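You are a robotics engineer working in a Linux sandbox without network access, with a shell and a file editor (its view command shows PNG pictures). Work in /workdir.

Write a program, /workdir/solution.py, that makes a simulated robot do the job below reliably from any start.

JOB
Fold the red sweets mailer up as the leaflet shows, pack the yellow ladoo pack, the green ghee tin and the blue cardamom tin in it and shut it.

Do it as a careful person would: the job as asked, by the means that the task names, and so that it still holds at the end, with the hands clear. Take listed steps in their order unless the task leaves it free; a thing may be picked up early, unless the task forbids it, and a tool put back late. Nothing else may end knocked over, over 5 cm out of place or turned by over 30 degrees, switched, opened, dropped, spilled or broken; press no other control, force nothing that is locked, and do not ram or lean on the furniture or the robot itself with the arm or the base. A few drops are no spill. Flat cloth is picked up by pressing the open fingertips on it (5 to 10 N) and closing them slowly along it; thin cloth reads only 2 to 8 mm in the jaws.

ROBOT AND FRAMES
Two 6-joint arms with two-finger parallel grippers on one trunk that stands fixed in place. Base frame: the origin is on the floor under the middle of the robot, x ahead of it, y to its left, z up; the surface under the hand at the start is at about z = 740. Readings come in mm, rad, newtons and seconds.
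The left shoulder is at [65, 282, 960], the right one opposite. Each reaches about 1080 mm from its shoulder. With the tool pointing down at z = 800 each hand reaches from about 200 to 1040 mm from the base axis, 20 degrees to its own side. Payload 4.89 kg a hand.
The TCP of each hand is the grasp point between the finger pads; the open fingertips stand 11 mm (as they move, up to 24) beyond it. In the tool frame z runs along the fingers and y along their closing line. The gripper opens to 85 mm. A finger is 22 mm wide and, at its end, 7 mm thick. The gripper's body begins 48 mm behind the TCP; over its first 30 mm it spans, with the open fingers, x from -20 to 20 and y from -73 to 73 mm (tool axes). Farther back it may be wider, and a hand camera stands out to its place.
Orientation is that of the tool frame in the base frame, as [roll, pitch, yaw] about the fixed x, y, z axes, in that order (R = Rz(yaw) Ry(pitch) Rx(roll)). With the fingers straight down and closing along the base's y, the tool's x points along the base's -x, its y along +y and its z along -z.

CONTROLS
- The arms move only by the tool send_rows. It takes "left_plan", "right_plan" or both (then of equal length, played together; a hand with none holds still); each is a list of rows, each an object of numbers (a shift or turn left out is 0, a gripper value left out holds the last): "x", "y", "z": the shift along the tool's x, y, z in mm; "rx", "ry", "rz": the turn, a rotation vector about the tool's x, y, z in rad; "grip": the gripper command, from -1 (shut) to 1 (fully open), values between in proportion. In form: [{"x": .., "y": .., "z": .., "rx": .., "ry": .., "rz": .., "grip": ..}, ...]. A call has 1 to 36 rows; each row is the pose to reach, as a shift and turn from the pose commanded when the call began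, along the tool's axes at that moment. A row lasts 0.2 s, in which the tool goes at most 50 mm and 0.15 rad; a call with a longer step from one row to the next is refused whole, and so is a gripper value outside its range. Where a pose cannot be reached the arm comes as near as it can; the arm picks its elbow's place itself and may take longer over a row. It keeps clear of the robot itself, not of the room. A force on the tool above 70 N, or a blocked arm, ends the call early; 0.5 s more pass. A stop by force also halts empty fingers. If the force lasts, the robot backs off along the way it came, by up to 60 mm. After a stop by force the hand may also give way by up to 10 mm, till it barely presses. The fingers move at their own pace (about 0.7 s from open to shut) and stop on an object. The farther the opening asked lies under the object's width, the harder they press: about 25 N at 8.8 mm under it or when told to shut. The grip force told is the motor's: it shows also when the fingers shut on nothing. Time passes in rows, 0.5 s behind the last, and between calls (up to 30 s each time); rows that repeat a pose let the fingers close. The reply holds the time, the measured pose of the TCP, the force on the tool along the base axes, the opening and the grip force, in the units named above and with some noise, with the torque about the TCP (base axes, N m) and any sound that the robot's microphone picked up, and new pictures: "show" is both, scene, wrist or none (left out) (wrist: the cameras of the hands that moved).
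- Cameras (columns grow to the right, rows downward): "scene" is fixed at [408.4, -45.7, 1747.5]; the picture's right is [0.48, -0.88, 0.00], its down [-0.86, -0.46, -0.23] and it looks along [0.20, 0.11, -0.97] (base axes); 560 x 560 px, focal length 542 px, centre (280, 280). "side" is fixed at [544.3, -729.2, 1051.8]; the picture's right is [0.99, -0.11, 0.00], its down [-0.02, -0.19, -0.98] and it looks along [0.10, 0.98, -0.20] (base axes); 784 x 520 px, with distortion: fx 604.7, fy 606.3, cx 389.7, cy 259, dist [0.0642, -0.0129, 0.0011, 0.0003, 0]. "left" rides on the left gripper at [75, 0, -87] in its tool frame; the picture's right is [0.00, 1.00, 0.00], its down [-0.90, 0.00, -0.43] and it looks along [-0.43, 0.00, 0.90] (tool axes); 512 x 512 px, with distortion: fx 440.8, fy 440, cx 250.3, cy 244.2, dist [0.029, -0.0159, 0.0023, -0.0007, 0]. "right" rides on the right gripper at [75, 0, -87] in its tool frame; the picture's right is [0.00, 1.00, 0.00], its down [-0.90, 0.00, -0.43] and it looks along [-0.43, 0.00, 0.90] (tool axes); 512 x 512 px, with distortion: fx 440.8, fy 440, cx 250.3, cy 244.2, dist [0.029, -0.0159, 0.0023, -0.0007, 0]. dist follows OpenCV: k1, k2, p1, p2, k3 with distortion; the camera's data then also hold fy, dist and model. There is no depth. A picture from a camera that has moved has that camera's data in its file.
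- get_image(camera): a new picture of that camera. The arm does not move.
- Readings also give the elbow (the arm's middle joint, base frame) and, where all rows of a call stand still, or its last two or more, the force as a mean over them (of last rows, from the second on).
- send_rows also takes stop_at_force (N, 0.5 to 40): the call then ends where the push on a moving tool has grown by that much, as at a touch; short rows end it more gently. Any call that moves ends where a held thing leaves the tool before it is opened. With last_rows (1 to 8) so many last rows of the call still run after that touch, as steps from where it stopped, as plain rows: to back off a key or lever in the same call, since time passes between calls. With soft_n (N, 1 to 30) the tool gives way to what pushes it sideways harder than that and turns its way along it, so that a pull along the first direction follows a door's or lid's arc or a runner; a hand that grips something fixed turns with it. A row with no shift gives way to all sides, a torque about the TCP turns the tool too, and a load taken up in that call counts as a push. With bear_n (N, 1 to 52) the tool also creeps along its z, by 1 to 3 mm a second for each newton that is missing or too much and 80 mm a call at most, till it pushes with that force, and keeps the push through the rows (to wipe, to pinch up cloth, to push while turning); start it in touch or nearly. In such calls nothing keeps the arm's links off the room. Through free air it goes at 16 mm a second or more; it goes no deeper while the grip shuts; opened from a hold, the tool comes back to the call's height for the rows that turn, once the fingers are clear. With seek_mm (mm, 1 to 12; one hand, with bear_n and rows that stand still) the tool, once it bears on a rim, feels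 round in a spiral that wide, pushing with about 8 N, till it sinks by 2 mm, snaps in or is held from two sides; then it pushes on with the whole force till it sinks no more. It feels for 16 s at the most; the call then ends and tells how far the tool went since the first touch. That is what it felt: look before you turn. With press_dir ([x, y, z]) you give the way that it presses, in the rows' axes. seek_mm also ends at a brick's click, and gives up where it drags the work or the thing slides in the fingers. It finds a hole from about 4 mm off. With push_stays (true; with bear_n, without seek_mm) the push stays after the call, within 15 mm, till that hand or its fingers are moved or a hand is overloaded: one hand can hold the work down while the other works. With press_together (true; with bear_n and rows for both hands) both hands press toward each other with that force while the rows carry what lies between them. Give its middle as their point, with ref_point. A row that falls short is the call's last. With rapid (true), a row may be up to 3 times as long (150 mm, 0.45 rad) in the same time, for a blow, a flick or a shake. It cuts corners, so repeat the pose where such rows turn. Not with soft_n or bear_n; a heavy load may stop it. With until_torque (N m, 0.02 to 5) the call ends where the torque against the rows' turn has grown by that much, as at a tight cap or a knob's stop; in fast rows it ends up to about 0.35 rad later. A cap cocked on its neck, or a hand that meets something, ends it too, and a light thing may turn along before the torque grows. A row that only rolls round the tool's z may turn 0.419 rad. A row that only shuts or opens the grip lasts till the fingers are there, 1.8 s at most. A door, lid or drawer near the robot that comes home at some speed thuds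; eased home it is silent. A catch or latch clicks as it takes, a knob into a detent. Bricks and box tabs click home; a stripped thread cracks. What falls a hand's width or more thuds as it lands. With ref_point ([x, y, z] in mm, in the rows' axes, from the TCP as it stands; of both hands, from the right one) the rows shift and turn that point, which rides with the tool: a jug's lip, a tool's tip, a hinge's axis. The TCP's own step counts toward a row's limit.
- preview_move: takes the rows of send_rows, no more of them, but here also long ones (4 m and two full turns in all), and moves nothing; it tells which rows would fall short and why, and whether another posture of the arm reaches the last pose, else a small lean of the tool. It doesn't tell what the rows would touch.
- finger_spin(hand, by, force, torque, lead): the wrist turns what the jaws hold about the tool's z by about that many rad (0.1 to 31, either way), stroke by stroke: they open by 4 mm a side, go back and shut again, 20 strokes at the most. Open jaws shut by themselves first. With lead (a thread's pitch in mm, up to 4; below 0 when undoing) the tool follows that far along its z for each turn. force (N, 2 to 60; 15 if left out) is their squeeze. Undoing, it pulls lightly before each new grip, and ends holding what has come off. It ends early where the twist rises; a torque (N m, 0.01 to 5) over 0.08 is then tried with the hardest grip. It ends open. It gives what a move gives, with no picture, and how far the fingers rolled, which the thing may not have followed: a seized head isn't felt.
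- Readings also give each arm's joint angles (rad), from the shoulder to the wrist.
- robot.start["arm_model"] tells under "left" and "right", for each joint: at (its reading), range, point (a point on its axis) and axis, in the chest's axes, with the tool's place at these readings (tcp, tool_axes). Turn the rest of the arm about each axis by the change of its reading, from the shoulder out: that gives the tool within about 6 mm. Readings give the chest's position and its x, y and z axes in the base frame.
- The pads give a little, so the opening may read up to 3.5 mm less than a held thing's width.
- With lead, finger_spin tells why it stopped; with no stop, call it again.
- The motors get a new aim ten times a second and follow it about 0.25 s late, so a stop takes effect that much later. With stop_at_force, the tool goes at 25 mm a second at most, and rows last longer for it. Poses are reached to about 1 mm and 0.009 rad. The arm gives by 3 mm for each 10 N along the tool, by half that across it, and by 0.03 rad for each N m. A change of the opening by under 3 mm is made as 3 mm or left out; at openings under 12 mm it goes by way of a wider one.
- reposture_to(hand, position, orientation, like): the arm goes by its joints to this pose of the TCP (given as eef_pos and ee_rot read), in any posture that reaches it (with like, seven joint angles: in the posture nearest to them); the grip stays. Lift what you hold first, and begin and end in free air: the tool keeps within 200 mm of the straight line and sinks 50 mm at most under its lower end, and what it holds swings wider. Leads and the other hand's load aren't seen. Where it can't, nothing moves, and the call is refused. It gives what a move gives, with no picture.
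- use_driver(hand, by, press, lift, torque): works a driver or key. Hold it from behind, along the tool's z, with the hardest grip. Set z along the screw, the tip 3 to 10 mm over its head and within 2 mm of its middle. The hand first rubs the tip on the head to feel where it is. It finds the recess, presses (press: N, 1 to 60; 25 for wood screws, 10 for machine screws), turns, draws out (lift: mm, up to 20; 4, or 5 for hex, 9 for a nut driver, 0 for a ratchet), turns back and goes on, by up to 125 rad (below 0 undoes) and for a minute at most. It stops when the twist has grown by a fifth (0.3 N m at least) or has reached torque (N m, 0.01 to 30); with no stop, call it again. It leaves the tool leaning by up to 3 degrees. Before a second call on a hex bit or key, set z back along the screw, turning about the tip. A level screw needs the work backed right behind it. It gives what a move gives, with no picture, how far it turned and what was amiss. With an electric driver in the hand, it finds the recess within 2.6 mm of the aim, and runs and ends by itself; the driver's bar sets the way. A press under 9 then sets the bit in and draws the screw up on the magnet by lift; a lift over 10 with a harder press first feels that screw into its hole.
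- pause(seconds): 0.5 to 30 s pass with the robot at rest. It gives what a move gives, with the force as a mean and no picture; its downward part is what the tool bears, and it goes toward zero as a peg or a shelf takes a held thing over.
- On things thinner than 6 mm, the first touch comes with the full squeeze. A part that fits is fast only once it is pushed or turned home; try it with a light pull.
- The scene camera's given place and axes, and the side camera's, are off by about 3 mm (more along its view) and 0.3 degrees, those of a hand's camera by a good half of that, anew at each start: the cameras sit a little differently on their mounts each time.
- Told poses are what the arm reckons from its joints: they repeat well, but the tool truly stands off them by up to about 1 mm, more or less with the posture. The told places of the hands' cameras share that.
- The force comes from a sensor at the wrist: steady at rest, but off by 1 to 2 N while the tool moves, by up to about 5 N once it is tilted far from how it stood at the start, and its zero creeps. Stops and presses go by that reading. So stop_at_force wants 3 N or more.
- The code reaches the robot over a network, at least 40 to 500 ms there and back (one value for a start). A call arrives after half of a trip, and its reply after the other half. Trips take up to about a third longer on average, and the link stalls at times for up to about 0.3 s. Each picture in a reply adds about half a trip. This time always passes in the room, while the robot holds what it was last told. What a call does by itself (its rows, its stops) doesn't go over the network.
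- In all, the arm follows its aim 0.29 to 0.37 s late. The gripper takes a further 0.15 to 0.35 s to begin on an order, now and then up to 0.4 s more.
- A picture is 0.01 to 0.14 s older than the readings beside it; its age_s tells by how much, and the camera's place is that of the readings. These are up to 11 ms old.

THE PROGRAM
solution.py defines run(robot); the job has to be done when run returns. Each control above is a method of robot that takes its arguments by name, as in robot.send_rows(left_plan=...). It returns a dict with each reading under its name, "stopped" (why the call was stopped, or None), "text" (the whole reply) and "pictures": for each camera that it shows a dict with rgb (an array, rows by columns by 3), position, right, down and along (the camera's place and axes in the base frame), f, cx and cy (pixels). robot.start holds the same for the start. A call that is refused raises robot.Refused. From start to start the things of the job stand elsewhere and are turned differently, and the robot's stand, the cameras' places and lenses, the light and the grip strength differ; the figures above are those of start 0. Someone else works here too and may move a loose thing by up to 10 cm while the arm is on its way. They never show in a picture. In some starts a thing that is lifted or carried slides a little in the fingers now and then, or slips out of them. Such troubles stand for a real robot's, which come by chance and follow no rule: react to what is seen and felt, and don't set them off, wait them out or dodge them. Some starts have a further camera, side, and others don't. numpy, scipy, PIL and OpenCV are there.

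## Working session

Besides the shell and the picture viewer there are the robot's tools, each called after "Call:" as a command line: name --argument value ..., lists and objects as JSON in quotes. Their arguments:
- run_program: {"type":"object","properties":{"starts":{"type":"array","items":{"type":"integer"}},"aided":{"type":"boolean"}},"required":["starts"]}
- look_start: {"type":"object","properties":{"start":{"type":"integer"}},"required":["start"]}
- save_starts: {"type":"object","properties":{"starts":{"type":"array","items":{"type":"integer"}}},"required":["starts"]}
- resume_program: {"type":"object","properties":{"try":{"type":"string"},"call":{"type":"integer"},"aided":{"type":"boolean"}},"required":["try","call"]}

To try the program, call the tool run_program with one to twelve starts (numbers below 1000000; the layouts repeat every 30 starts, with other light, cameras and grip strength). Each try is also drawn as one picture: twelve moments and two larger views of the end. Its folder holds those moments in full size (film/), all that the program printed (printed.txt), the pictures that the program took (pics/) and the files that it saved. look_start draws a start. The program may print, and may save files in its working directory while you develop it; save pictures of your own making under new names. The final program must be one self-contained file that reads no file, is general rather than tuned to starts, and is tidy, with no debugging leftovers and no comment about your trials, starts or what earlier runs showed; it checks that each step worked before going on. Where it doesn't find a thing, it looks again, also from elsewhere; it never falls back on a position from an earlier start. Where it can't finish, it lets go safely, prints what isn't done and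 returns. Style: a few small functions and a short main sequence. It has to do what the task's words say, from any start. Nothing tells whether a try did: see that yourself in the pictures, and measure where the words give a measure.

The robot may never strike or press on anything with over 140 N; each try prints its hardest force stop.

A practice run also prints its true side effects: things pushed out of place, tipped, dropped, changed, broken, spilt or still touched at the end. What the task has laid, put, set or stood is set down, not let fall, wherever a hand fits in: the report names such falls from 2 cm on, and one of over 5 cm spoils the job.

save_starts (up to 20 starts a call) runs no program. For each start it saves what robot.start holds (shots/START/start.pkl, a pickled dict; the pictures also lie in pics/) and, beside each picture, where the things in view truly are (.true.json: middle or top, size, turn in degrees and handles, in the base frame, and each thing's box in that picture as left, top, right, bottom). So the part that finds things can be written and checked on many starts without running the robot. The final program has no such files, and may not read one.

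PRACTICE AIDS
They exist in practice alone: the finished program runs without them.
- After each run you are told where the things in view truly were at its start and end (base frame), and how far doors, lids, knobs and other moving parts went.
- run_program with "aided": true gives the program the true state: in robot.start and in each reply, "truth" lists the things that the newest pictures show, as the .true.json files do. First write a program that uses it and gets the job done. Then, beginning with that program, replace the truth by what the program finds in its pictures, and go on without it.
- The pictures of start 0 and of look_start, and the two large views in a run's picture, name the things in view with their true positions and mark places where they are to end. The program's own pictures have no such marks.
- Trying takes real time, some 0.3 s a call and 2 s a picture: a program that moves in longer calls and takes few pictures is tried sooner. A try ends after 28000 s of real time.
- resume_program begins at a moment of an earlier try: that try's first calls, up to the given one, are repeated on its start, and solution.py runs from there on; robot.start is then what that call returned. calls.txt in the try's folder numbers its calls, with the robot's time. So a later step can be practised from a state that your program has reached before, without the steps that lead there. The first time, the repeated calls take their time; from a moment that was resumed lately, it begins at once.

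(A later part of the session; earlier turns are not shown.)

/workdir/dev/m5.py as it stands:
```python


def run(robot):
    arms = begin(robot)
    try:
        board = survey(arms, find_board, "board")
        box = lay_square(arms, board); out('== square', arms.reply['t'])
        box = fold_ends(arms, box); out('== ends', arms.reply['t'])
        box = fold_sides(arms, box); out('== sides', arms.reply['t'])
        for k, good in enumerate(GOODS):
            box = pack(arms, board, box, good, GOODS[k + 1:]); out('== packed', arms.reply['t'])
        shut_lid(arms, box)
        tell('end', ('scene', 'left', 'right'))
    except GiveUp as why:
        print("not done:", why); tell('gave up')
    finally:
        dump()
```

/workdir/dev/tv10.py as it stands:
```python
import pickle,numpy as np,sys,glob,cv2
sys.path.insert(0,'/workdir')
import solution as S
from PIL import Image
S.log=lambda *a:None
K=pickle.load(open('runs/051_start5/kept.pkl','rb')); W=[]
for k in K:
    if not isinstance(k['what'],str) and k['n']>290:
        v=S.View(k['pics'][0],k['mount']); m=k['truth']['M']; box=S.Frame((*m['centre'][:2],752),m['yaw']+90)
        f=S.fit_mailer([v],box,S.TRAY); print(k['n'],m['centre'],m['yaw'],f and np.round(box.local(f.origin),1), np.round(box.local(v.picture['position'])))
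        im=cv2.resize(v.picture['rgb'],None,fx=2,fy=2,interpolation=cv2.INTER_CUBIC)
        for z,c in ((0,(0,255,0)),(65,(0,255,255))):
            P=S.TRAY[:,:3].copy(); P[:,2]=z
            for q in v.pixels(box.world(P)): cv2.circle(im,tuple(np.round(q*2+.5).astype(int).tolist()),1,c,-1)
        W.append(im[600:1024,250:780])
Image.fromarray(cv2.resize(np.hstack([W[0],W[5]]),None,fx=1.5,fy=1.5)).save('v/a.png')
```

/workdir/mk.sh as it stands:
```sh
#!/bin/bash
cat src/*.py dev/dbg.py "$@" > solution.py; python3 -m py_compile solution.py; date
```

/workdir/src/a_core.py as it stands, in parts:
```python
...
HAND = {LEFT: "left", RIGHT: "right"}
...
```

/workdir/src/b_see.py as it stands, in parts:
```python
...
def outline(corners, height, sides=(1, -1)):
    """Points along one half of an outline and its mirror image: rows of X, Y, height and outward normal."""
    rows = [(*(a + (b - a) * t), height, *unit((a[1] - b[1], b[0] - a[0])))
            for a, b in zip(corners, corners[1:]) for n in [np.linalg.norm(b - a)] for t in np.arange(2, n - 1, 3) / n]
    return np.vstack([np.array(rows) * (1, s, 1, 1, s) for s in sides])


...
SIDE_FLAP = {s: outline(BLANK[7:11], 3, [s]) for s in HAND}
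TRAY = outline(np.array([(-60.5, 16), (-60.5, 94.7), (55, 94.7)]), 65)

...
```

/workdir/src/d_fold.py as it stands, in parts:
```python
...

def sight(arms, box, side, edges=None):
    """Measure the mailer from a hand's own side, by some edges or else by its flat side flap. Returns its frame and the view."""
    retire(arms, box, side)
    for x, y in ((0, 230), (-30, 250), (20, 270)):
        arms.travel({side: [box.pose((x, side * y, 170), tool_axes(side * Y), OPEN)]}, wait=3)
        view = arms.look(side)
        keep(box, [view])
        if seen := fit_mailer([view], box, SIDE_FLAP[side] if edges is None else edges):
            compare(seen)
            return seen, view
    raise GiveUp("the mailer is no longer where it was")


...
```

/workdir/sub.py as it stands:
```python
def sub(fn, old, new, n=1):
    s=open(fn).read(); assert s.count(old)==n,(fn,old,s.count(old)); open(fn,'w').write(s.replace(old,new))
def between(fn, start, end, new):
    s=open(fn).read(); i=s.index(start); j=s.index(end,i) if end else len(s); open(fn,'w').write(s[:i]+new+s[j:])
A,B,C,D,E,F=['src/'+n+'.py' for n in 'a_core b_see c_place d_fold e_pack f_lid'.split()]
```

View /workdir/v/a.png

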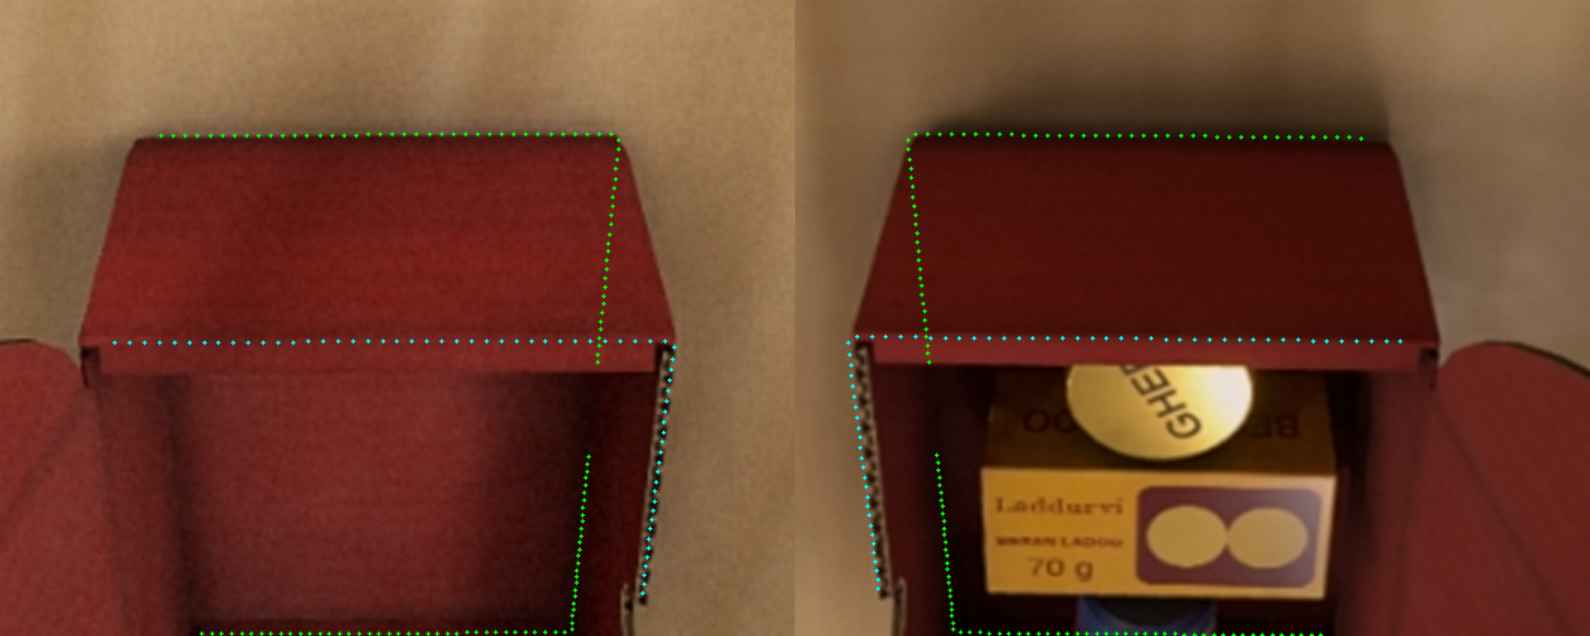

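```bash
cd /workdir && python3 - <<'EOF'
from sub import *
sub(B,"TRAY = outline(np.array([(-60.5, 16), (-60.5, 94.7), (55, 94.7)]), 65)",
"""# The foot and the two upright edges of a side wall that stands.
SIDE_FACE = {s: np.vstack([outline(np.array([(-58, 94), (58, 94)]), 0, [s]),
                           [(60 * x, s * 94.7, z, x, 0) for x in (1, -1) for z in range(5, 60, 3)]]) for s in HAND}""")
s=open(D).read().replace("def sight(arms, box, side, edges=None):","def sight(arms, box, side, edges=SIDE_FLAP):").replace("SIDE_FLAP[side] if edges is None else edges","edges[side]").replace('by some edges or else by its flat side flap','by the edges of its flat side flap or others').replace("TRAY","SIDE_FACE"); open(D,'w').write(s)
for f in (E,F):
    s=open(f).read().replace("TRAY","SIDE_FACE"); open(f,'w').write(s)
EOF
./mk.sh dev/m5.py; sed -i "s/S.TRAY)/S.SIDE_FACE[sd])/; s/S.TRAY\[/S.SIDE_FACE[sd][/; s/m\['yaw'\]+90)$/m['yaw']+90); sd=int(np.sign(box.local(v.picture['position'])[1]))/; s/S.log=lambda \*a:None/S.log=lambda *a:print(a)/" dev/tv10.py; python3 -m dev.tv10
```

```text
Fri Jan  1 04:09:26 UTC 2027
('fit', np.float64(100.0), array([38., 38.]))
294 [476.0, 136.0, 753.0] -80.0 [-1.3 -0.4  0. ] [   1. -306.  269.]
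('fit', np.float64(100.0), array([38., 38.]))
314 [476.0, 136.0, 753.0] -80.0 [-0.5 -0.3  0. ] [   5. -303.  270.]
('fit', np.float64(100.0), array([38., 38.]))
334 [477.0, 136.0, 753.0] -80.0 [-1.1  0.4  0. ] [   2. -304.  269.]
('fit', np.float64(100.0), array([38., 38.]))
378 [477.0, 136.0, 753.0] -80.0 [-0.8  0.3  0. ] [   2. -303.  269.]
('fit', np.float64(100.0), array([38., 38.]))
382 [477.0, 136.0, 753.0] -80.0 [-0.1  0.6  0. ] [  2. 306. 269.]
('fit', np.float64(100.0), array([38., 38.]))
392 [550.0, 120.0, 753.0] -90.0 [-0.1  0.   0. ] [  5. 305. 269.]
('fit', np.float64(100.0), array([38., 38.]))
404 [564.0, 119.0, 753.0] -91.0 [ 0.2 -0.   0. ] [-14. 305. 268.]
('fit', np.float64(100.0), array([19., 37.]))
406 [564.0, 119.0, 753.0] -91.0 [0.4 0.4 0. ] [-43. 325. 269.]
```

```bash
cd /workdir; ./mk.sh dev/m5.py; cp -r src dev/src_v3
```

```text
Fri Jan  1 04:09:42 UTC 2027
```

Call:
run_program --starts '[0,3,7,11,21,28]' --aided true

```text
start 0: the program ran to its end; ended at 676 s after 402 calls; force stops 0; side effects: none; picture: runs/052_start0/film.png
truly, at the start (base frame, mm): red sweets mailer middle [600.0, 219.0, 753.0], turned -89.0 degrees; yellow ladoo pack middle [768.0, -110.0, 770.0], turned 34.0 degrees; red sweets mailer inside top [604.0, 219.0, 755.0], turned -89.0 degrees; green ghee tin middle [697.0, 12.0, 770.0], turned 160.0 degrees; blue cardamom tin middle [580.0, -134.0, 767.0], turned -45.0 degrees; red sweets mailer left front ear middle [508.0, 333.0, 753.0], turned to -0.0 degrees (shut 90.0, open 0.0); red sweets mailer front wall middle [509.0, 217.0, 753.0], turned to 0.0 degrees (shut 90.0, open 0.0); red sweets mailer left outer wall middle [597.0, 344.0, 753.0], turned to 0.0 degrees (shut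 90.0, open 0.0); red sweets mailer left wall top middle [597.0, 378.0, 753.0], turned to -0.0 degrees (shut 90.0, open 0.0); red sweets mailer left inner wall middle [596.0, 413.0, 753.0], turned to -0.0 degrees (shut 90.0, open 0.0); red sweets mailer left back ear middle [687.0, 336.0, 753.0], turned to 0.0 degrees (shut 90.0, open 0.0); red sweets mailer back wall middle [690.0, 220.0, 753.0], turned to -0.0 degrees (shut 90.0, open 0.0); red sweets mailer right front ear middle [512.0, 101.0, 753.0], turned to -0.0 degrees (shut 90.0, open 0.0); red sweets mailer right outer wall middle [602.0, 94.0, 753.0], turned to 0.0 degrees (shut 90.0, open 0.0); pale packing board middle [684.0, 145.0, 746.0], turned -89.0 degrees; red sweets mailer right inner wall middle [603.0, 24.0, 753.0], turned to -0.0 degrees (shut 90.0, open 0.0)
truly, at the end (base frame, mm): red sweets mailer middle [572.0, 119.0, 753.0], turned -90.0 degrees; yellow ladoo pack middle [566.0, 127.0, 773.0], turned 5.0 degrees; red sweets mailer inside top [576.0, 119.0, 755.0], turned -90.0 degrees; green ghee tin middle [550.0, 174.0, 773.0], turned 163.0 degrees; blue cardamom tin middle [575.0, 75.0, 770.0], turned -40.0 degrees; red sweets mailer right wall top middle [572.0, 28.0, 816.0], turned to 93.5 degrees (shut 90.0, open 0.0); red sweets mailer left wall top middle [571.0, 209.0, 816.0], turned to 91.8 degrees (shut 90.0, open 0.0); red sweets mailer right outer wall middle [572.0, 25.0, 785.0], turned to 89.6 degrees (shut 90.0, open 0.0); red sweets mailer right lid wing middle [572.0, 36.0, 791.0], turned to 89.0 degrees (shut 90.0, open 0.0); red sweets mailer right inner wall middle [572.0, 32.0, 785.0], turned to 85.8 degrees (shut 90.0, open 0.0); red sweets mailer left outer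 wall middle [571.0, 212.0, 785.0], turned to 89.6 degrees (shut 90.0, open 0.0); red sweets mailer right front ear middle [539.0, 28.0, 784.0], turned to 89.5 degrees (shut 90.0, open 0.0); red sweets mailer right back ear middle [604.0, 29.0, 783.0], turned to 89.5 degrees (shut 90.0, open 0.0); red sweets mailer left lid wing middle [572.0, 201.0, 791.0], turned to 89.0 degrees (shut 90.0, open 0.0); red sweets mailer left inner wall middle [571.0, 205.0, 785.0], turned to 87.6 degrees (shut 90.0, open 0.0); red sweets mailer left front ear middle [538.0, 209.0, 784.0], turned to 89.5 degrees (shut 90.0, open 0.0)
truly, parts that move: red sweets mailer left front ear turns from 90 (shut) to 0 (open) degrees: -0 at the start, -2.2 to 172 on the way, 89.5 at the end; red sweets mailer front wall turns from 90 (shut) to 0 (open) degrees: 0 at the start, 0 to 135.6 on the way, 89.3 at the end; red sweets mailer left outer wall turns from 90 (shut) to 0 (open) degrees: 0 at the start, 0 to 90.5 on the way, 89.6 at the end; red sweets mailer left wall top turns from 90 (shut) to 0 (open) degrees: -0 at the start, -0 to 94.9 on the way, 91.8 at the end; red sweets mailer left inner wall turns from 90 (shut) to 0 (open) degrees: -0 at the start, -0 to 133.3 on the way, 87.6 at the end; red sweets mailer left back ear turns from 90 (shut) to 0 (open) degrees: 0 at the start, 0 to 171.8 on the way, 89.5 at the end; red sweets mailer back wall turns from 90 (shut) to 0 (open) degrees: -0 at the start, -0 to 92.2 on the way, 91.1 at the end; red sweets mailer right front ear turns from 90 (shut) to 0 (open) degrees: -0 at the start, -2.2 to 172 on the way, 89.5 at the end

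start 3: the program ran to its end; ended at 175 s after 88 calls; force stops 0; side effects: mailer is still touched; picture: runs/052_start3/film.png
truly, at the start (base frame, mm): red sweets mailer middle [445.0, 250.0, 753.0], turned -107.0 degrees; yellow ladoo pack middle [559.0, -184.0, 770.0], turned -87.0 degrees; red sweets mailer inside top [449.0, 249.0, 755.0], turned -107.0 degrees; green ghee tin middle [590.0, -48.0, 770.0], turned -143.0 degrees; blue cardamom tin middle [351.0, -177.0, 767.0], turned -26.0 degrees; red sweets mailer back wall middle [532.0, 223.0, 753.0], turned to -0.0 degrees (shut 90.0, open 0.0); red sweets mailer left back ear middle [564.0, 335.0, 753.0], turned to 0.0 degrees (shut 90.0, open 0.0); red sweets mailer lid middle [617.0, 198.0, 753.0], turned to 0.0 degrees (shut 90.0, open 0.0); red sweets mailer left lid wing middle [648.0, 298.0, 753.0], turned to 0.0 degrees (shut 90.0, open 0.0); red sweets mailer left outer wall middle [482.0, 370.0, 753.0], turned to 0.0 degrees (shut 90.0, open 0.0); pale packing board middle [524.0, 150.0, 746.0], turned -90.0 degrees; red sweets mailer left wall top middle [492.0, 403.0, 753.0], turned to -0.0 degrees (shut 90.0, open 0.0); red sweets mailer right back ear middle [496.0, 113.0, 753.0], turned to 0.0 degrees (shut 90.0, open 0.0); red sweets mailer right lid wing middle [586.0, 97.0, 753.0], turned to 0.0 degrees (shut 90.0, open 0.0); red sweets mailer tuck flap middle [698.0, 173.0, 753.0], turned to 0.0 degrees (shut 90.0, open 0.0); red sweets mailer left inner wall middle [502.0, 436.0, 753.0], turned to -0.0 degrees (shut 90.0, open 0.0)
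truly, at the end (base frame, mm): red sweets mailer middle [465.0, 230.0, 753.0], turned -90.0 degrees; yellow ladoo pack middle [559.0, -184.0, 770.0], turned -87.0 degrees; red sweets mailer inside top [469.0, 231.0, 755.0], turned -90.0 degrees; green ghee tin middle [590.0, -48.0, 770.0], turned -143.0 degrees; blue cardamom tin middle [351.0, -177.0, 767.0], turned -26.0 degrees; red sweets mailer back wall middle [556.0, 231.0, 753.0], turned to 0.0 degrees (shut 90.0, open 0.0); red sweets mailer left outer wall middle [464.0, 355.0, 754.0], turned to 0.0 degrees (shut 90.0, open 0.0); red sweets mailer left back ear middle [553.0, 347.0, 754.0], turned to 0.1 degrees (shut 90.0, open 0.0); pale packing board middle [524.0, 150.0, 746.0], turned -90.0 degrees; red sweets mailer front wall middle [375.0, 230.0, 753.0], turned to -0.0 degrees (shut 90.0, open 0.0); red sweets mailer left wall top middle [464.0, 390.0, 754.0], turned to 0.0 degrees (shut 90.0, open 0.0); red sweets mailer lid middle [644.0, 232.0, 753.0], turned to -0.0 degrees (shut 90.0, open 0.0); red sweets mailer right back ear middle [555.0, 115.0, 754.0], turned to 0.0 degrees (shut 90.0, open 0.0); red sweets mailer left front ear middle [375.0, 346.0, 753.0], turned to 0.0 degrees (shut 90.0, open 0.0); red sweets mailer right outer wall middle [466.0, 105.0, 753.0], turned to 0.0 degrees (shut 90.0, open 0.0); red sweets mailer left lid wing middle [644.0, 337.0, 753.0], turned to 0.0 degrees (shut 90.0, open 0.0)
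truly, parts that move: red sweets mailer back wall turns from 90 (shut) to 0 (open) degrees: -0 at the start, -0 to -0 on the way, 0 at the end; red sweets mailer left back ear turns from 90 (shut) to 0 (open) degrees: 0 at the start, 0 to 0.1 on the way, 0.1 at the end; red sweets mailer lid turns from 90 (shut) to 0 (open) degrees: 0 at the start, 0 to 0 on the way, -0 at the end; red sweets mailer left lid wing turns from 90 (shut) to 0 (open) degrees: 0 at the start, 0 to 0 on the way, 0 at the end; red sweets mailer left outer wall turns from 90 (shut) to 0 (open) degrees: 0 at the start, 0 to 0.1 on the way, 0 at the end; red sweets mailer left wall top turns from 90 (shut) to 0 (open) degrees: -0 at the start, -0 to -0 on the way, 0 at the end; red sweets mailer right back ear turns from 90 (shut) to 0 (open) degrees: 0 at the start, 0 to 0 on the way, 0 at the end; red sweets mailer right lid wing turns from 90 (shut) to 0 (open) degrees: 0 at the start, 0 to 0 on the way, 0 at the end
not done: the front ear doesn't stay folded

start 7: the program ran to its end; ended at 921 s after 422 calls; force stops 0; side effects: none; picture: runs/052_start7/film.png
truly, at the start (base frame, mm): red sweets mailer middle [522.0, 244.0, 753.0], turned -73.0 degrees; yellow ladoo pack middle [443.0, -63.0, 770.0], turned -27.0 degrees; red sweets mailer inside top [526.0, 245.0, 755.0], turned -73.0 degrees; green ghee tin middle [442.0, -161.0, 764.0], turned -164.0 degrees; blue cardamom tin middle [705.0, -26.0, 767.0], turned 17.0 degrees; red sweets mailer left back ear middle [574.0, 381.0, 753.0], turned to 0.0 degrees (shut 90.0, open 0.0); red sweets mailer left outer wall middle [486.0, 363.0, 753.0], turned to 0.0 degrees (shut 90.0, open 0.0); red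 sweets mailer left wall top middle [476.0, 397.0, 753.0], turned to -0.0 degrees (shut 90.0, open 0.0); red sweets mailer back wall middle [609.0, 270.0, 753.0], turned to -0.0 degrees (shut 90.0, open 0.0); red sweets mailer left inner wall middle [466.0, 430.0, 753.0], turned to -0.0 degrees (shut 90.0, open 0.0); red sweets mailer left lid wing middle [664.0, 397.0, 753.0], turned to 0.0 degrees (shut 90.0, open 0.0); red sweets mailer left front ear middle [403.0, 329.0, 753.0], turned to -0.0 degrees (shut 90.0, open 0.0); red sweets mailer lid middle [694.0, 296.0, 753.0], turned to 0.0 degrees (shut 90.0, open 0.0); red sweets mailer front wall middle [436.0, 218.0, 753.0], turned to 0.0 degrees (shut 90.0, open 0.0); pale packing board middle [581.0, 198.0, 746.0], turned -91.0 degrees; red sweets mailer right inner wall middle [578.0, 58.0, 753.0], turned to -0.0 degrees (shut 90.0, open 0.0)
truly, at the end (base frame, mm): red sweets mailer middle [571.0, 116.0, 753.0], turned -90.0 degrees; yellow ladoo pack middle [558.0, 128.0, 773.0], turned 0.0 degrees; red sweets mailer inside top [575.0, 116.0, 755.0], turned -90.0 degrees; green ghee tin middle [546.0, 175.0, 773.0], turned -156.0 degrees; blue cardamom tin middle [556.0, 71.0, 770.0], turned 14.0 degrees; red sweets mailer right wall top middle [570.0, 26.0, 816.0], turned to 93.5 degrees (shut 90.0, open 0.0); red sweets mailer left wall top middle [571.0, 206.0, 816.0], turned to 91.6 degrees (shut 90.0, open 0.0); red sweets mailer right lid wing middle [566.0, 33.0, 810.0], turned to 88.6 degrees (shut 90.0, open 0.0); red sweets mailer left lid wing middle [567.0, 198.0, 810.0], turned to 88.6 degrees (shut 90.0, open 0.0); red sweets mailer right outer wall middle [570.0, 22.0, 785.0], turned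 to 89.6 degrees (shut 90.0, open 0.0); red sweets mailer right inner wall middle [570.0, 29.0, 785.0], turned to 85.9 degrees (shut 90.0, open 0.0); red sweets mailer right back ear middle [602.0, 26.0, 783.0], turned to 89.5 degrees (shut 90.0, open 0.0); red sweets mailer right front ear middle [538.0, 26.0, 784.0], turned to 89.8 degrees (shut 90.0, open 0.0); red sweets mailer left outer wall middle [571.0, 209.0, 785.0], turned to 89.6 degrees (shut 90.0, open 0.0); red sweets mailer left inner wall middle [571.0, 202.0, 785.0], turned to 87.8 degrees (shut 90.0, open 0.0); red sweets mailer left front ear middle [538.0, 206.0, 784.0], turned to 89.7 degrees (shut 90.0, open 0.0)
truly, parts that move: red sweets mailer left back ear turns from 90 (shut) to 0 (open) degrees: 0 at the start, 0 to 172 on the way, 89.5 at the end; red sweets mailer left outer wall turns from 90 (shut) to 0 (open) degrees: 0 at the start, 0 to 90.5 on the way, 89.6 at the end; red sweets mailer left wall top turns from 90 (shut) to 0 (open) degrees: -0 at the start, -0 to 98.8 on the way, 91.6 at the end; red sweets mailer back wall turns from 90 (shut) to 0 (open) degrees: -0 at the start, -0 to 91.8 on the way, 91.2 at the end; red sweets mailer left inner wall turns from 90 (shut) to 0 (open) degrees: -0 at the start, -0 to 110.3 on the way, 87.8 at the end; red sweets mailer left lid wing turns from 90 (shut) to 0 (open) degrees: 0 at the start, 0 to 96.8 on the way, 88.6 at the end; red sweets mailer left front ear turns from 90 (shut) to 0 (open) degrees: -0 at the start, -4.7 to 172 on the way, 89.7 at the end; red sweets mailer lid turns from 90 (shut) to 0 (open) degrees: 0 at the start, -48.1 to 73.3 on the way, 73.2 at the end

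start 11: the program ran to its end; ended at 166 s after 106 calls; force stops 0; side effects: mailer is still touched; picture: runs/052_start11/film.png
truly, at the start (base frame, mm): red sweets mailer middle [552.0, 186.0, 753.0], turned -91.0 degrees; yellow ladoo pack middle [718.0, -103.0, 770.0], turned 78.0 degrees; red sweets mailer inside top [556.0, 186.0, 755.0], turned -91.0 degrees; green ghee tin middle [605.0, -98.0, 770.0], turned -152.0 degrees; blue cardamom tin middle [699.0, -244.0, 762.0], turned -26.0 degrees; red sweets mailer left wall top middle [555.0, 346.0, 753.0], turned to -0.0 degrees (shut 90.0, open 0.0); red sweets mailer left outer wall middle [554.0, 311.0, 753.0], turned to 0.0 degrees (shut 90.0, open 0.0); red sweets mailer left inner wall middle [555.0, 380.0, 753.0], turned to -0.0 degrees (shut 90.0, open 0.0); red sweets mailer left back ear middle [643.0, 301.0, 753.0], turned to 0.0 degrees (shut 90.0, open 0.0); red sweets mailer left front ear middle [465.0, 304.0, 753.0], turned to -0.0 degrees (shut 90.0, open 0.0); red sweets mailer left lid wing middle [734.0, 289.0, 753.0], turned to 0.0 degrees (shut 90.0, open 0.0); red sweets mailer back wall middle [643.0, 185.0, 753.0], turned to -0.0 degrees (shut 90.0, open 0.0); red sweets mailer front wall middle [462.0, 188.0, 753.0], turned to 0.0 degrees (shut 90.0, open 0.0); red sweets mailer lid middle [732.0, 183.0, 753.0], turned to 0.0 degrees (shut 90.0, open 0.0); pale packing board middle [634.0, 110.0, 746.0], turned -91.0 degrees; red sweets mailer right inner wall middle [549.0, -8.0, 753.0], turned to -0.0 degrees (shut 90.0, open 0.0)
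truly, at the end (base frame, mm): red sweets mailer middle [562.0, 185.0, 753.0], turned -84.0 degrees; yellow ladoo pack middle [718.0, -103.0, 770.0], turned 78.0 degrees; red sweets mailer inside top [566.0, 185.0, 755.0], turned -84.0 degrees; green ghee tin middle [608.0, -169.0, 770.0], turned -153.0 degrees; blue cardamom tin middle [699.0, -245.0, 761.0], turned -26.0 degrees; red sweets mailer back wall middle [653.0, 195.0, 753.0], turned to 0.0 degrees (shut 90.0, open 0.0); red sweets mailer left outer wall middle [549.0, 309.0, 754.0], turned to 0.0 degrees (shut 90.0, open 0.0); red sweets mailer left back ear middle [639.0, 310.0, 754.0], turned to 0.1 degrees (shut 90.0, open 0.0); pale packing board middle [634.0, 110.0, 746.0], turned -91.0 degrees; red sweets mailer front wall middle [473.0, 176.0, 753.0], turned to 0.0 degrees (shut 90.0, open 0.0); red sweets mailer left wall top middle [546.0, 344.0, 754.0], turned to 0.0 degrees (shut 90.0, open 0.0); red sweets mailer lid middle [741.0, 204.0, 753.0], turned to -0.0 degrees (shut 90.0, open 0.0); red sweets mailer left front ear middle [461.0, 291.0, 753.0], turned to 0.0 degrees (shut 90.0, open 0.0); red sweets mailer right back ear middle [663.0, 79.0, 754.0], turned to 0.0 degrees (shut 90.0, open 0.0); red sweets mailer right outer wall middle [575.0, 61.0, 754.0], turned to 0.0 degrees (shut 90.0, open 0.0); red sweets mailer left lid wing middle [730.0, 309.0, 753.0], turned to 0.0 degrees (shut 90.0, open 0.0)
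truly, parts that move: red sweets mailer left wall top turns from 90 (shut) to 0 (open) degrees: -0 at the start, -0 to -0 on the way, 0 at the end; red sweets mailer left outer wall turns from 90 (shut) to 0 (open) degrees: 0 at the start, 0 to 0 on the way, 0 at the end; red sweets mailer left inner wall turns from 90 (shut) to 0 (open) degrees: -0 at the start, -0 to -0 on the way, -0 at the end; red sweets mailer left back ear turns from 90 (shut) to 0 (open) degrees: 0 at the start, 0 to 0.1 on the way, 0.1 at the end; red sweets mailer left front ear turns from 90 (shut) to 0 (open) degrees: -0 at the start, -0 to -0 on the way, 0 at the end; red sweets mailer left lid wing turns from 90 (shut) to 0 (open) degrees: 0 at the start, 0 to 0 on the way, 0 at the end; red sweets mailer back wall turns from 90 (shut) to 0 (open) degrees: -0 at the start, -0 to -0 on the way, 0 at the end; red sweets mailer front wall turns from 90 (shut) to 0 (open) degrees: 0 at the start, 0 to 0 on the way, 0 at the end
not done: the front ear doesn't stay folded

start 21: the program ran to its end; ended at 541 s after 273 calls; force stops 0; side effects: mailer right front ear is still touched; mailer right back ear is still touched; mailer left roll is still touched; picture: runs/052_start21/film.png
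truly, at the start (base frame, mm): red sweets mailer middle [660.0, 258.0, 753.0], turned -35.0 degrees; yellow ladoo pack middle [737.0, -28.0, 770.0], turned 30.0 degrees; red sweets mailer inside top [662.0, 261.0, 755.0], turned -35.0 degrees; green ghee tin middle [544.0, -75.0, 770.0], turned 16.0 degrees; blue cardamom tin middle [590.0, 17.0, 767.0], turned -123.0 degrees; red sweets mailer left back ear middle [617.0, 398.0, 753.0], turned to 0.0 degrees (shut 90.0, open 0.0); red sweets mailer left wall top middle [529.0, 351.0, 753.0], turned to -0.0 degrees (shut 90.0, open 0.0); red sweets mailer left outer wall middle [558.0, 330.0, 753.0], turned to 0.0 degrees (shut 90.0, open 0.0); red sweets mailer left inner wall middle [501.0, 371.0, 753.0], turned to -0.0 degrees (shut 90.0, open 0.0); red sweets mailer left lid wing middle [678.0, 466.0, 753.0], turned to 0.0 degrees (shut 90.0, open 0.0); red sweets mailer back wall middle [712.0, 332.0, 753.0], turned to -0.0 degrees (shut 90.0, open 0.0); red sweets mailer left front ear middle [513.0, 253.0, 753.0], turned to -0.0 degrees (shut 90.0, open 0.0); red sweets mailer lid middle [764.0, 404.0, 753.0], turned to 0.0 degrees (shut 90.0, open 0.0); red sweets mailer right front ear middle [702.0, 118.0, 753.0], turned to -0.0 degrees (shut 90.0, open 0.0); pale packing board middle [674.0, 128.0, 746.0], turned -90.0 degrees; red sweets mailer front wall middle [607.0, 184.0, 753.0], turned to 0.0 degrees (shut 90.0, open 0.0)
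truly, at the end (base frame, mm): red sweets mailer middle [599.0, 208.0, 753.0], turned -82.0 degrees; yellow ladoo pack middle [740.0, -89.0, 770.0], turned -2.0 degrees; red sweets mailer inside top [603.0, 209.0, 755.0], turned -82.0 degrees; green ghee tin middle [536.0, -85.0, 770.0], turned 14.0 degrees; blue cardamom tin middle [584.0, -153.0, 767.0], turned 33.0 degrees; red sweets mailer left outer wall middle [586.0, 300.0, 785.0], turned to 89.8 degrees (shut 90.0, open 0.0); red sweets mailer left inner wall middle [587.0, 293.0, 785.0], turned to 86.0 degrees (shut 90.0, open 0.0); red sweets mailer left wall top middle [586.0, 297.0, 816.0], turned to 93.3 degrees (shut 90.0, open 0.0); red sweets mailer left back ear middle [618.0, 302.0, 784.0], turned to 89.6 degrees (shut 90.0, open 0.0); red sweets mailer left front ear middle [554.0, 293.0, 783.0], turned to 89.6 degrees (shut 90.0, open 0.0); red sweets mailer right back ear middle [644.0, 124.0, 784.0], turned to 90.2 degrees (shut 90.0, open 0.0); red sweets mailer right front ear middle [580.0, 118.0, 783.0], turned to 97.6 degrees (shut 90.0, open 0.0); red sweets mailer right outer wall middle [617.0, 84.0, 754.0], turned to 0.4 degrees (shut 90.0, open 0.0); red sweets mailer right lid wing middle [695.0, 116.0, 870.0], turned to 0.0 degrees (shut 90.0, open 0.0); pale packing board middle [674.0, 128.0, 746.0], turned -90.0 degrees; red sweets mailer right wall top middle [622.0, 50.0, 754.0], turned to -0.0 degrees (shut 90.0, open 0.0)
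truly, parts that move: red sweets mailer left back ear turns from 90 (shut) to 0 (open) degrees: 0 at the start, 0 to 171.4 on the way, 89.6 at the end; red sweets mailer left wall top turns from 90 (shut) to 0 (open) degrees: -0 at the start, -0 to 94.9 on the way, 93.3 at the end; red sweets mailer left outer wall turns from 90 (shut) to 0 (open) degrees: 0 at the start, 0 to 90.5 on the way, 89.8 at the end; red sweets mailer left inner wall turns from 90 (shut) to 0 (open) degrees: -0 at the start, -0 to 125.7 on the way, 86 at the end; red sweets mailer left lid wing turns from 90 (shut) to 0 (open) degrees: 0 at the start, 0 to 0 on the way, 0 at the end; red sweets mailer back wall turns from 90 (shut) to 0 (open) degrees: -0 at the start, -0 to 91.6 on the way, 88 at the end; red sweets mailer left front ear turns from 90 (shut) to 0 (open) degrees: -0 at the start, -5.3 to 172 on the way, 89.6 at the end; red sweets mailer lid turns from 90 (shut) to 0 (open) degrees: 0 at the start, -48.5 to 0 on the way, -23.2 at the end
not done: a hand can't reach its place

start 28: the program ran to its end; ended at 444 s after 266 calls; force stops 0; side effects: mailer right front ear is still touched; mailer right back ear is still touched; mailer left roll is still touched; picture: runs/052_start28/film.png
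truly, at the start (base frame, mm): red sweets mailer middle [498.0, 226.0, 753.0], turned -90.0 degrees; yellow ladoo pack middle [691.0, -29.0, 770.0], turned 122.0 degrees; red sweets mailer inside top [502.0, 226.0, 755.0], turned -90.0 degrees; green ghee tin middle [523.0, -39.0, 770.0], turned 141.0 degrees; blue cardamom tin middle [572.0, -209.0, 759.0], turned -2.0 degrees; red sweets mailer left outer wall middle [499.0, 351.0, 753.0], turned to 0.0 degrees (shut 90.0, open 0.0); red sweets mailer left back ear middle [588.0, 342.0, 753.0], turned to 0.0 degrees (shut 90.0, open 0.0); red sweets mailer left wall top middle [499.0, 386.0, 753.0], turned to -0.0 degrees (shut 90.0, open 0.0); red sweets mailer left inner wall middle [499.0, 420.0, 753.0], turned to -0.0 degrees (shut 90.0, open 0.0); red sweets mailer back wall middle [589.0, 225.0, 753.0], turned to -0.0 degrees (shut 90.0, open 0.0); red sweets mailer left front ear middle [410.0, 342.0, 753.0], turned to -0.0 degrees (shut 90.0, open 0.0); red sweets mailer left lid wing middle [679.0, 330.0, 753.0], turned to 0.0 degrees (shut 90.0, open 0.0); red sweets mailer front wall middle [408.0, 226.0, 753.0], turned to 0.0 degrees (shut 90.0, open 0.0); red sweets mailer lid middle [678.0, 225.0, 753.0], turned to 0.0 degrees (shut 90.0, open 0.0); pale packing board middle [581.0, 150.0, 746.0], turned -90.0 degrees; red sweets mailer right back ear middle [587.0, 109.0, 753.0], turned to 0.0 degrees (shut 90.0, open 0.0)
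truly, at the end (base frame, mm): red sweets mailer middle [517.0, 231.0, 753.0], turned -86.0 degrees; yellow ladoo pack middle [702.0, -43.0, 770.0], turned -180.0 degrees; red sweets mailer inside top [521.0, 231.0, 755.0], turned -86.0 degrees; green ghee tin middle [447.0, -86.0, 770.0], turned 141.0 degrees; blue cardamom tin middle [572.0, -209.0, 759.0], turned -2.0 degrees; red sweets mailer left outer wall middle [512.0, 324.0, 785.0], turned to 89.7 degrees (shut 90.0, open 0.0); red sweets mailer left inner wall middle [512.0, 317.0, 785.0], turned to 85.9 degrees (shut 90.0, open 0.0); red sweets mailer left wall top middle [512.0, 320.0, 816.0], turned to 93.5 degrees (shut 90.0, open 0.0); red sweets mailer left back ear middle [546.0, 323.0, 785.0], turned to 89.5 degrees (shut 90.0, open 0.0); red sweets mailer left front ear middle [480.0, 318.0, 783.0], turned to 89.6 degrees (shut 90.0, open 0.0); red sweets mailer right back ear middle [557.0, 142.0, 785.0], turned to 89.0 degrees (shut 90.0, open 0.0); red sweets mailer right front ear middle [491.0, 140.0, 783.0], turned to 92.6 degrees (shut 90.0, open 0.0); red sweets mailer right outer wall middle [525.0, 106.0, 754.0], turned to 0.5 degrees (shut 90.0, open 0.0); red sweets mailer right lid wing middle [608.0, 131.0, 870.0], turned to 0.0 degrees (shut 90.0, open 0.0); pale packing board middle [581.0, 150.0, 746.0], turned -90.0 degrees; red sweets mailer right wall top middle [527.0, 71.0, 754.0], turned to -0.0 degrees (shut 90.0, open 0.0)
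truly, parts that move: red sweets mailer left outer wall turns from 90 (shut) to 0 (open) degrees: 0 at the start, 0 to 90.4 on the way, 89.7 at the end; red sweets mailer left back ear turns from 90 (shut) to 0 (open) degrees: 0 at the start, 0 to 170.9 on the way, 89.5 at the end; red sweets mailer left wall top turns from 90 (shut) to 0 (open) degrees: -0 at the start, -0 to 94.9 on the way, 93.5 at the end; red sweets mailer left inner wall turns from 90 (shut) to 0 (open) degrees: -0 at the start, -0 to 125.5 on the way, 85.9 at the end; red sweets mailer back wall turns from 90 (shut) to 0 (open) degrees: -0 at the start, -0 to 90.5 on the way, 87 at the end; red sweets mailer left front ear turns from 90 (shut) to 0 (open) degrees: -0 at the start, -3.3 to 172 on the way, 89.6 at the end; red sweets mailer left lid wing turns from 90 (shut) to 0 (open) degrees: 0 at the start, 0 to 0 on the way, 0 at the end; red sweets mailer front wall turns from 90 (shut) to 0 (open) degrees: 0 at the start, 0 to 136.3 on the way, 92.3 at the end
not done: a hand can't reach its place
```

```bash
cd /workdir; for s in 3 11; do echo "=== $s"; cut -c1-200 runs/052_start$s/log.txt | grep -v "^   fit" | sed -n '1,200p' | grep -n -A12 -m1 "== square"; done; for s in 21 28; do echo "=== $s"; tail -9 runs/052_start$s/log.txt | cut -c1-330; done
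```

```text
=== 3
10:== square 47.9
11-   [33] Frame((461.3,229.9,752),-0.65) error 0.3 -1.1 0.4
12-   loosen 12.1 [7.8, 0.4, -0.9]
13-[43] lifted: M[465,231,753] y-90.0 t0  | L[-2,3,28] R[0,0,0]
14-[46] loose: M[465,231,753] y-90.0 t0  | L[-1,3,26] R[1,0,0]
15-[48] hooked: M[465,231,753] y-90.0 t0  | L[-2,3,27] R[0,0,0]
16-[50] folded: M[465,231,753] y-90.0 t0  | L[-2,3,27] R[1,0,1]
17-   [54] Frame((464.8,229.8,752),0.37) error -0.2 -1.2 0.4
18-[57] 50: M[465,231,753] y-90.0 t0  | L[-1,2,27] R[0,0,0]
19-[59] swept: M[465,231,753] y-90.0 t0  | L[-2,2,27] R[1,0,0]
20-[61] squeezed: M[465,231,753] y-90.0 t0  | L[-1,2,27] R[0,0,0]
21-   [65] Frame((465.1,229.6,752),0.33) error 0.1 -1.4 0.3
22-[68] 50: M[465,231,753] y-90.0 t0  | L[-1,2,26] R[0,0,0]
=== 11
15:== square 64.9
16-   [51] Frame((559.0,183.4,752),5.20) error -0.0 -1.6 0.2
17-   loosen 12.5 [8.0, -0.1, -1.2]
18-[61] lifted: M[563,185,753] y-84.0 t0  | L[0,1,28] R[-1,-1,-1]
19-[64] loose: M[563,185,753] y-84.0 t0  | L[0,1,29] R[-2,-2,2]
20-[66] hooked: M[563,185,753] y-84.0 t0  | L[0,1,28] R[-1,-1,0]
21-[68] folded: M[562,185,753] y-84.0 t0  | L[0,1,29] R[-1,-1,1]
22-   [72] Frame((561.1,184.2,752),6.29) error -0.9 -0.8 0.3
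23-[75] 50: M[562,185,753] y-84.0 t0  | L[1,1,28] R[-1,-1,0]
24-[77] swept: M[562,185,753] y-84.0 t0  | L[0,1,28] R[-1,-1,0]
25-[79] squeezed: M[562,185,753] y-84.0 t0  | L[0,1,29] R[-1,-1,0]
26-   [83] Frame((561.1,184.2,752),6.32) error -0.9 -0.8 0.3
27-[86] 50: M[562,185,753] y-84.0 t0  | L[0,1,29] R[-1,-1,0]
=== 21
   msg[262]: stopped in row 5 (right hand): the held thing left the tool; the commanded pose is now the measured one
   ridge -0.2 9.5 0
[265] pressed: M[599,207,754] y-82.0 t0 lbe=90 lfe=90 liw=94 low=90 lwt=86 rbe=91 rfe=98 | L[-1,0,40] R[0,0,4]
[268] pinched: M[599,207,754] y-82.0 t0 lbe=90 lfe=90 liw=86 low=90 lwt=94 rbe=91 rfe=98 | L[5,2,41] R[-1,0,4]
   ridge 0.7 9.5 0
[271] pressed: M[599,208,754] y-82.0 t0 lbe=90 lfe=90 liw=86 low=90 lwt=94 rbe=91 rfe=98 | L[4,2,48] R[0,0,4]
   msg[272]: left hand out of reach, approached as far as the arm can: row 1 (row 1: the arm can't take that pose from this posture; short by 0.0 mm and 0.052 rad)
[273] gave up: M[599,208,753] y-82.0 t0 lbe=90 lfe=90 liw=86 low=90 lwt=93 rbe=90 rfe=98 | L[0,1,3] R[0,-1,6]
mounts {1: [-0.6, 1.51, 0.04, 0.05, 0.6, -0.34], -1: [-1.79, 2.36, -2.63, 0.72, -1.87, 0.77]}
=== 28
   ridge 2.4 9.6 0
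[258] pressed: M[519,230,754] y-87.0 t1 lbe=90 lfe=90 liw=107 low=90 lwt=73 rbe=90 rfe=93 | L[3,1,40] R[1,0,5]
   msg[260]: heard: click, click
[261] pinched: M[518,230,753] y-87.0 t0 lbe=90 lfe=90 liw=86 low=90 lwt=95 rbe=89 rfe=93 | L[8,6,48] R[-1,0,4]
   ridge 0.9 9.6 2
[264] pressed: M[518,230,754] y-86.0 t0 lbe=90 lfe=90 liw=86 low=90 lwt=95 rbe=89 rfe=93 | L[2,4,40] R[0,0,5]
   msg[265]: left hand out of reach, approached as far as the arm can: row 1 (row 1: the arm can't take that pose from this posture; short by 0.0 mm and 0.052 rad)
[266] gave up: M[517,231,753] y-86.0 t0 lbe=90 lfe=90 liw=86 low=90 lwt=94 rbe=89 rfe=93 | L[0,3,2] R[0,1,5]
mounts {1: [1.06, 0.77, -2.41, -0.48, 0.27, -0.46], -1: [3.0, 1.95, -2.27, -0.31, 0.69, -0.13]}
```

```bash
cd /workdir && for s in 0 7; do echo "=== $s"; tail -26 runs/052_start$s/log.txt | grep -v "^   fit" | sed -E 's/ (liw|riw|low|row|lwt|rwt|rbe|rfe|lfe|lbe)=[0-9-]+//g' | cut -c1-200; done; for s in 0 7 21 28; do echo "== $s"; grep -A14 -m1 "== square" runs/052_start$s/log.txt | grep -E "loosen|lifted|loose|Frame|hooked" | head -5| cut -c1-160; done
```

```text
=== 0
   gap 10.1
[348] pinched: M[608,224,753] y-82.0 t0 bw=89 fw=91 lid=-22 | L[0,0,1] R[-1,0,-1]
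[350] slid: M[556,121,754] y-90.0 t0 bw=90 fw=91 lid=-22 | L[0,1,0] R[-1,0,-1]
   [355] Frame((555.9,120.0,752),0.39) error -0.1 -1.0 0.4
   gap 2.9
[359] pinched: M[556,121,753] y-90.0 t0 bw=90 lid=-20 | L[-1,-1,1] R[-1,0,-1]
[361] 104: M[571,120,753] y-90.0 t0 bw=90 fw=91 lid=-14 tf=99 | L[-2,-1,7] R[-1,0,-1]
[363] off: M[571,119,753] y-90.0 t0 bw=91 lid=-17 tf=49 | L[0,1,0] R[-1,0,-1]
   [367] Frame((570.0,118.8,752),0.00) error -1.0 -0.2 0.0
   gap 3.2 3.2
[371] pinched: M[570,119,754] y-90.0 t0 lid=-2 tf=49 | L[-1,0,2] R[-1,0,0]
[373] rolled: M[572,119,753] y-90.0 t0 llw=96 rlw=96 tf=49 | L[-1,1,2] R[1,-1,2]
[375] sunk: M[573,120,753] y-90.0 t0 llw=96 rlw=95 tf=49 | L[-1,1,1] R[0,0,4]
[378] R off: M[572,120,753] y-91.0 t0 fw=91 llw=96 lid=41 rlw=88 tf=49 | L[-1,0,1] R[0,1,0]
[381] R on top: M[572,120,753] y-91.0 t0 fw=90 llw=96 lid=41 rlw=88 tf=49 | L[-1,0,1] R[-1,0,0]
[384] L off: M[570,120,753] y-90.0 t0 fw=90 llw=87 lid=39 rlw=87 tf=53 | L[-1,2,1] R[-1,0,1]
[388] backstop: M[569,119,753] y-90.0 t0 bw=91 fw=90 llw=88 lid=51 rlw=88 tf=62 | L[0,0,2] R[-1,0,1]
[390] 114: M[574,120,753] y-89.0 t0 bw=91 fw=90 llw=88 lid=54 rlw=88 tf=114 | L[3,0,2] R[-5,0,2]
[392] 70: M[574,120,753] y-89.0 t0 bw=91 fw=90 llw=88 lid=69 rlw=88 tf=114 | L[3,1,2] R[-4,0,3]
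[394] open: M[572,119,753] y-90.0 t0 bw=91 fw=90 llw=89 lid=72 rlw=89 tf=103 | L[0,0,2] R[0,1,-1]
[396] 86: M[572,119,753] y-90.0 t0 bw=91 fw=90 llw=89 lid=84 rlw=89 tf=95 | L[0,0,2] R[-2,1,2]
[398] home: M[572,119,753] y-90.0 t0 bw=91 fw=89 llw=89 lid=91 rlw=89 tf=88 | L[0,0,2] R[0,0,5]
[402] end: M[572,119,753] y-90.0 t0 llw=89 rlw=89 | L[0,0,0] R[0,1,-1]
mounts {1: [-0.75, 0.21, 0.14, 0.21, 0.17, 0.23], -1: [-1.66, 0.88, -2.42, -0.85, -1.1, -0.19]}
=== 7
[368] pinched: M[521,255,754] y-87.0 t0 bw=89 fw=91 lid=-23 | L[0,0,0] R[0,1,-1]
[370] slid: M[554,120,754] y-90.0 t0 bw=89 fw=90 lid=-23 | L[1,1,0] R[0,1,-1]
   [375] Frame((554.0,119.3,752),0.04) error 0.0 -0.7 0.0
   gap 2.8
[379] pinched: M[555,120,753] y-90.0 t0 bw=90 lid=-20 | L[-1,0,-1] R[0,1,-1]
[381] 104: M[572,119,753] y-90.0 t0 bw=90 fw=90 lid=-13 tf=97 | L[3,-2,5] R[0,1,-1]
[383] off: M[572,119,753] y-90.0 t0 bw=91 lid=-18 tf=50 | L[2,0,-1] R[0,1,-1]
   [387] Frame((571.3,117.7,752),0.06) error -0.7 -1.3 0.1
   gap 2.8 2.8
[391] pinched: M[573,118,754] y-90.0 t0 lid=-2 tf=50 | L[1,0,-1] R[1,0,-1]
[393] rolled: M[573,118,754] y-90.0 t0 llw=96 rlw=95 tf=50 | L[1,1,0] R[0,0,0]
[395] sunk: M[573,118,753] y-90.0 t0 llw=97 rlw=96 tf=50 | L[2,0,0] R[0,0,3]
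[398] R off: M[573,118,754] y-91.0 t0 fw=90 llw=97 lid=40 rlw=88 tf=50 | L[2,0,0] R[-1,1,0]
[401] R on top: M[573,117,753] y-91.0 t0 fw=90 llw=97 lid=40 rlw=88 tf=50 | L[2,0,1] R[0,0,-1]
[404] L off: M[571,117,753] y-90.0 t0 fw=90 llw=87 lid=39 rlw=87 tf=54 | L[3,-2,-1] R[1,-1,0]
[408] backstop: M[571,117,753] y-90.0 t0 bw=91 fw=90 llw=88 lid=50 rlw=88 tf=64 | L[1,-1,-1] R[0,1,1]
   msg[409]: stopped in row 13 (right hand): the held thing left the tool; the commanded pose is now the measured one
[410] 114: M[575,117,753] y-89.0 t0 bw=91 fw=90 llw=88 lid=52 rlw=88 tf=117 | L[2,0,-1] R[-2,1,3]
[412] 70: M[575,117,753] y-89.0 t0 bw=91 fw=90 llw=88 lid=68 rlw=88 tf=118 | L[3,0,-1] R[-3,1,3]
[414] open: M[572,116,753] y-90.0 t0 bw=91 fw=90 llw=89 lid=70 rlw=89 tf=104 | L[0,0,-1] R[1,2,1]
[416] 86: M[572,116,754] y-90.0 t0 bw=91 fw=90 llw=89 lid=73 rlw=89 tf=102 | L[0,0,-1] R[9,-1,20]
[418] home: M[572,116,753] y-90.0 t0 bw=91 fw=90 llw=89 lid=73 rlw=89 tf=102 | L[0,0,-1] R[5,0,15]
[422] end: M[571,116,753] y-90.0 t0 llw=89 rlw=89 | L[1,0,-1] R[0,1,-1]
mounts {1: [-0.78, 0.83, -5.3, 0.56, -0.19, -0.37], -1: [0.09, 2.79, -0.99, -0.89, -0.2, 0.18]}
== 0
   [51] Frame((602.2,222.8,752),7.34) error 0.2 -0.2 0.3
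   loosen 11.8 [7.0, -1.0, -0.1]
[63] lifted: M[604,223,753] y-82.0 t0 fw=24 | L[0,1,28] R[-9,-4,-1]
[66] loose: M[604,223,753] y-82.0 t0 fw=6 | L[0,1,28] R[0,0,-1]
[68] hooked: M[606,223,753] y-82.0 t0 fw=34 | L[1,1,27] R[-8,-2,0]
== 7
   [51] Frame((510.9,255.0,752),3.43) error -1.1 -1.0 0.4
   loosen 11.7 [8.1, 0.2, -0.6]
[63] lifted: M[514,256,753] y-86.0 t0 fw=27 | L[1,1,28] R[-11,-3,0]
[66] loose: M[514,256,753] y-86.0 t0 fw=8 | L[1,1,28] R[0,0,0]
[68] hooked: M[514,256,753] y-86.0 t0 fw=35 | L[1,1,28] R[-11,-1,2]
== 21
   [96] Frame((595.8,205.7,752),7.42) error 0.8 -0.3 0.4
   loosen 11.6 [4.9, 0.6, -0.2]
[105] lifted: M[596,206,753] y-82.0 t0 fw=25 | L[0,1,26] R[-11,-4,0]
[108] loose: M[596,206,753] y-82.0 t0 fw=7 | L[0,1,27] R[-1,0,-1]
[110] hooked: M[596,206,753] y-82.0 t0 fw=36 | L[0,1,26] R[-8,-2,-1]
== 28
   [81] Frame((512.0,229.0,752),2.31) error 0.0 -1.0 0.3
   loosen 12.0 [7.9, -0.0, 0.6]
[93] lifted: M[515,230,753] y-87.0 t0 fw=26 | L[0,2,28] R[-10,-2,0]
[96] loose: M[515,230,753] y-87.0 t0 fw=7 | L[-1,2,28] R[0,2,1]
[98] hooked: M[516,230,753] y-86.0 t0 fw=35 | L[1,3,28] R[-6,1,0]
```

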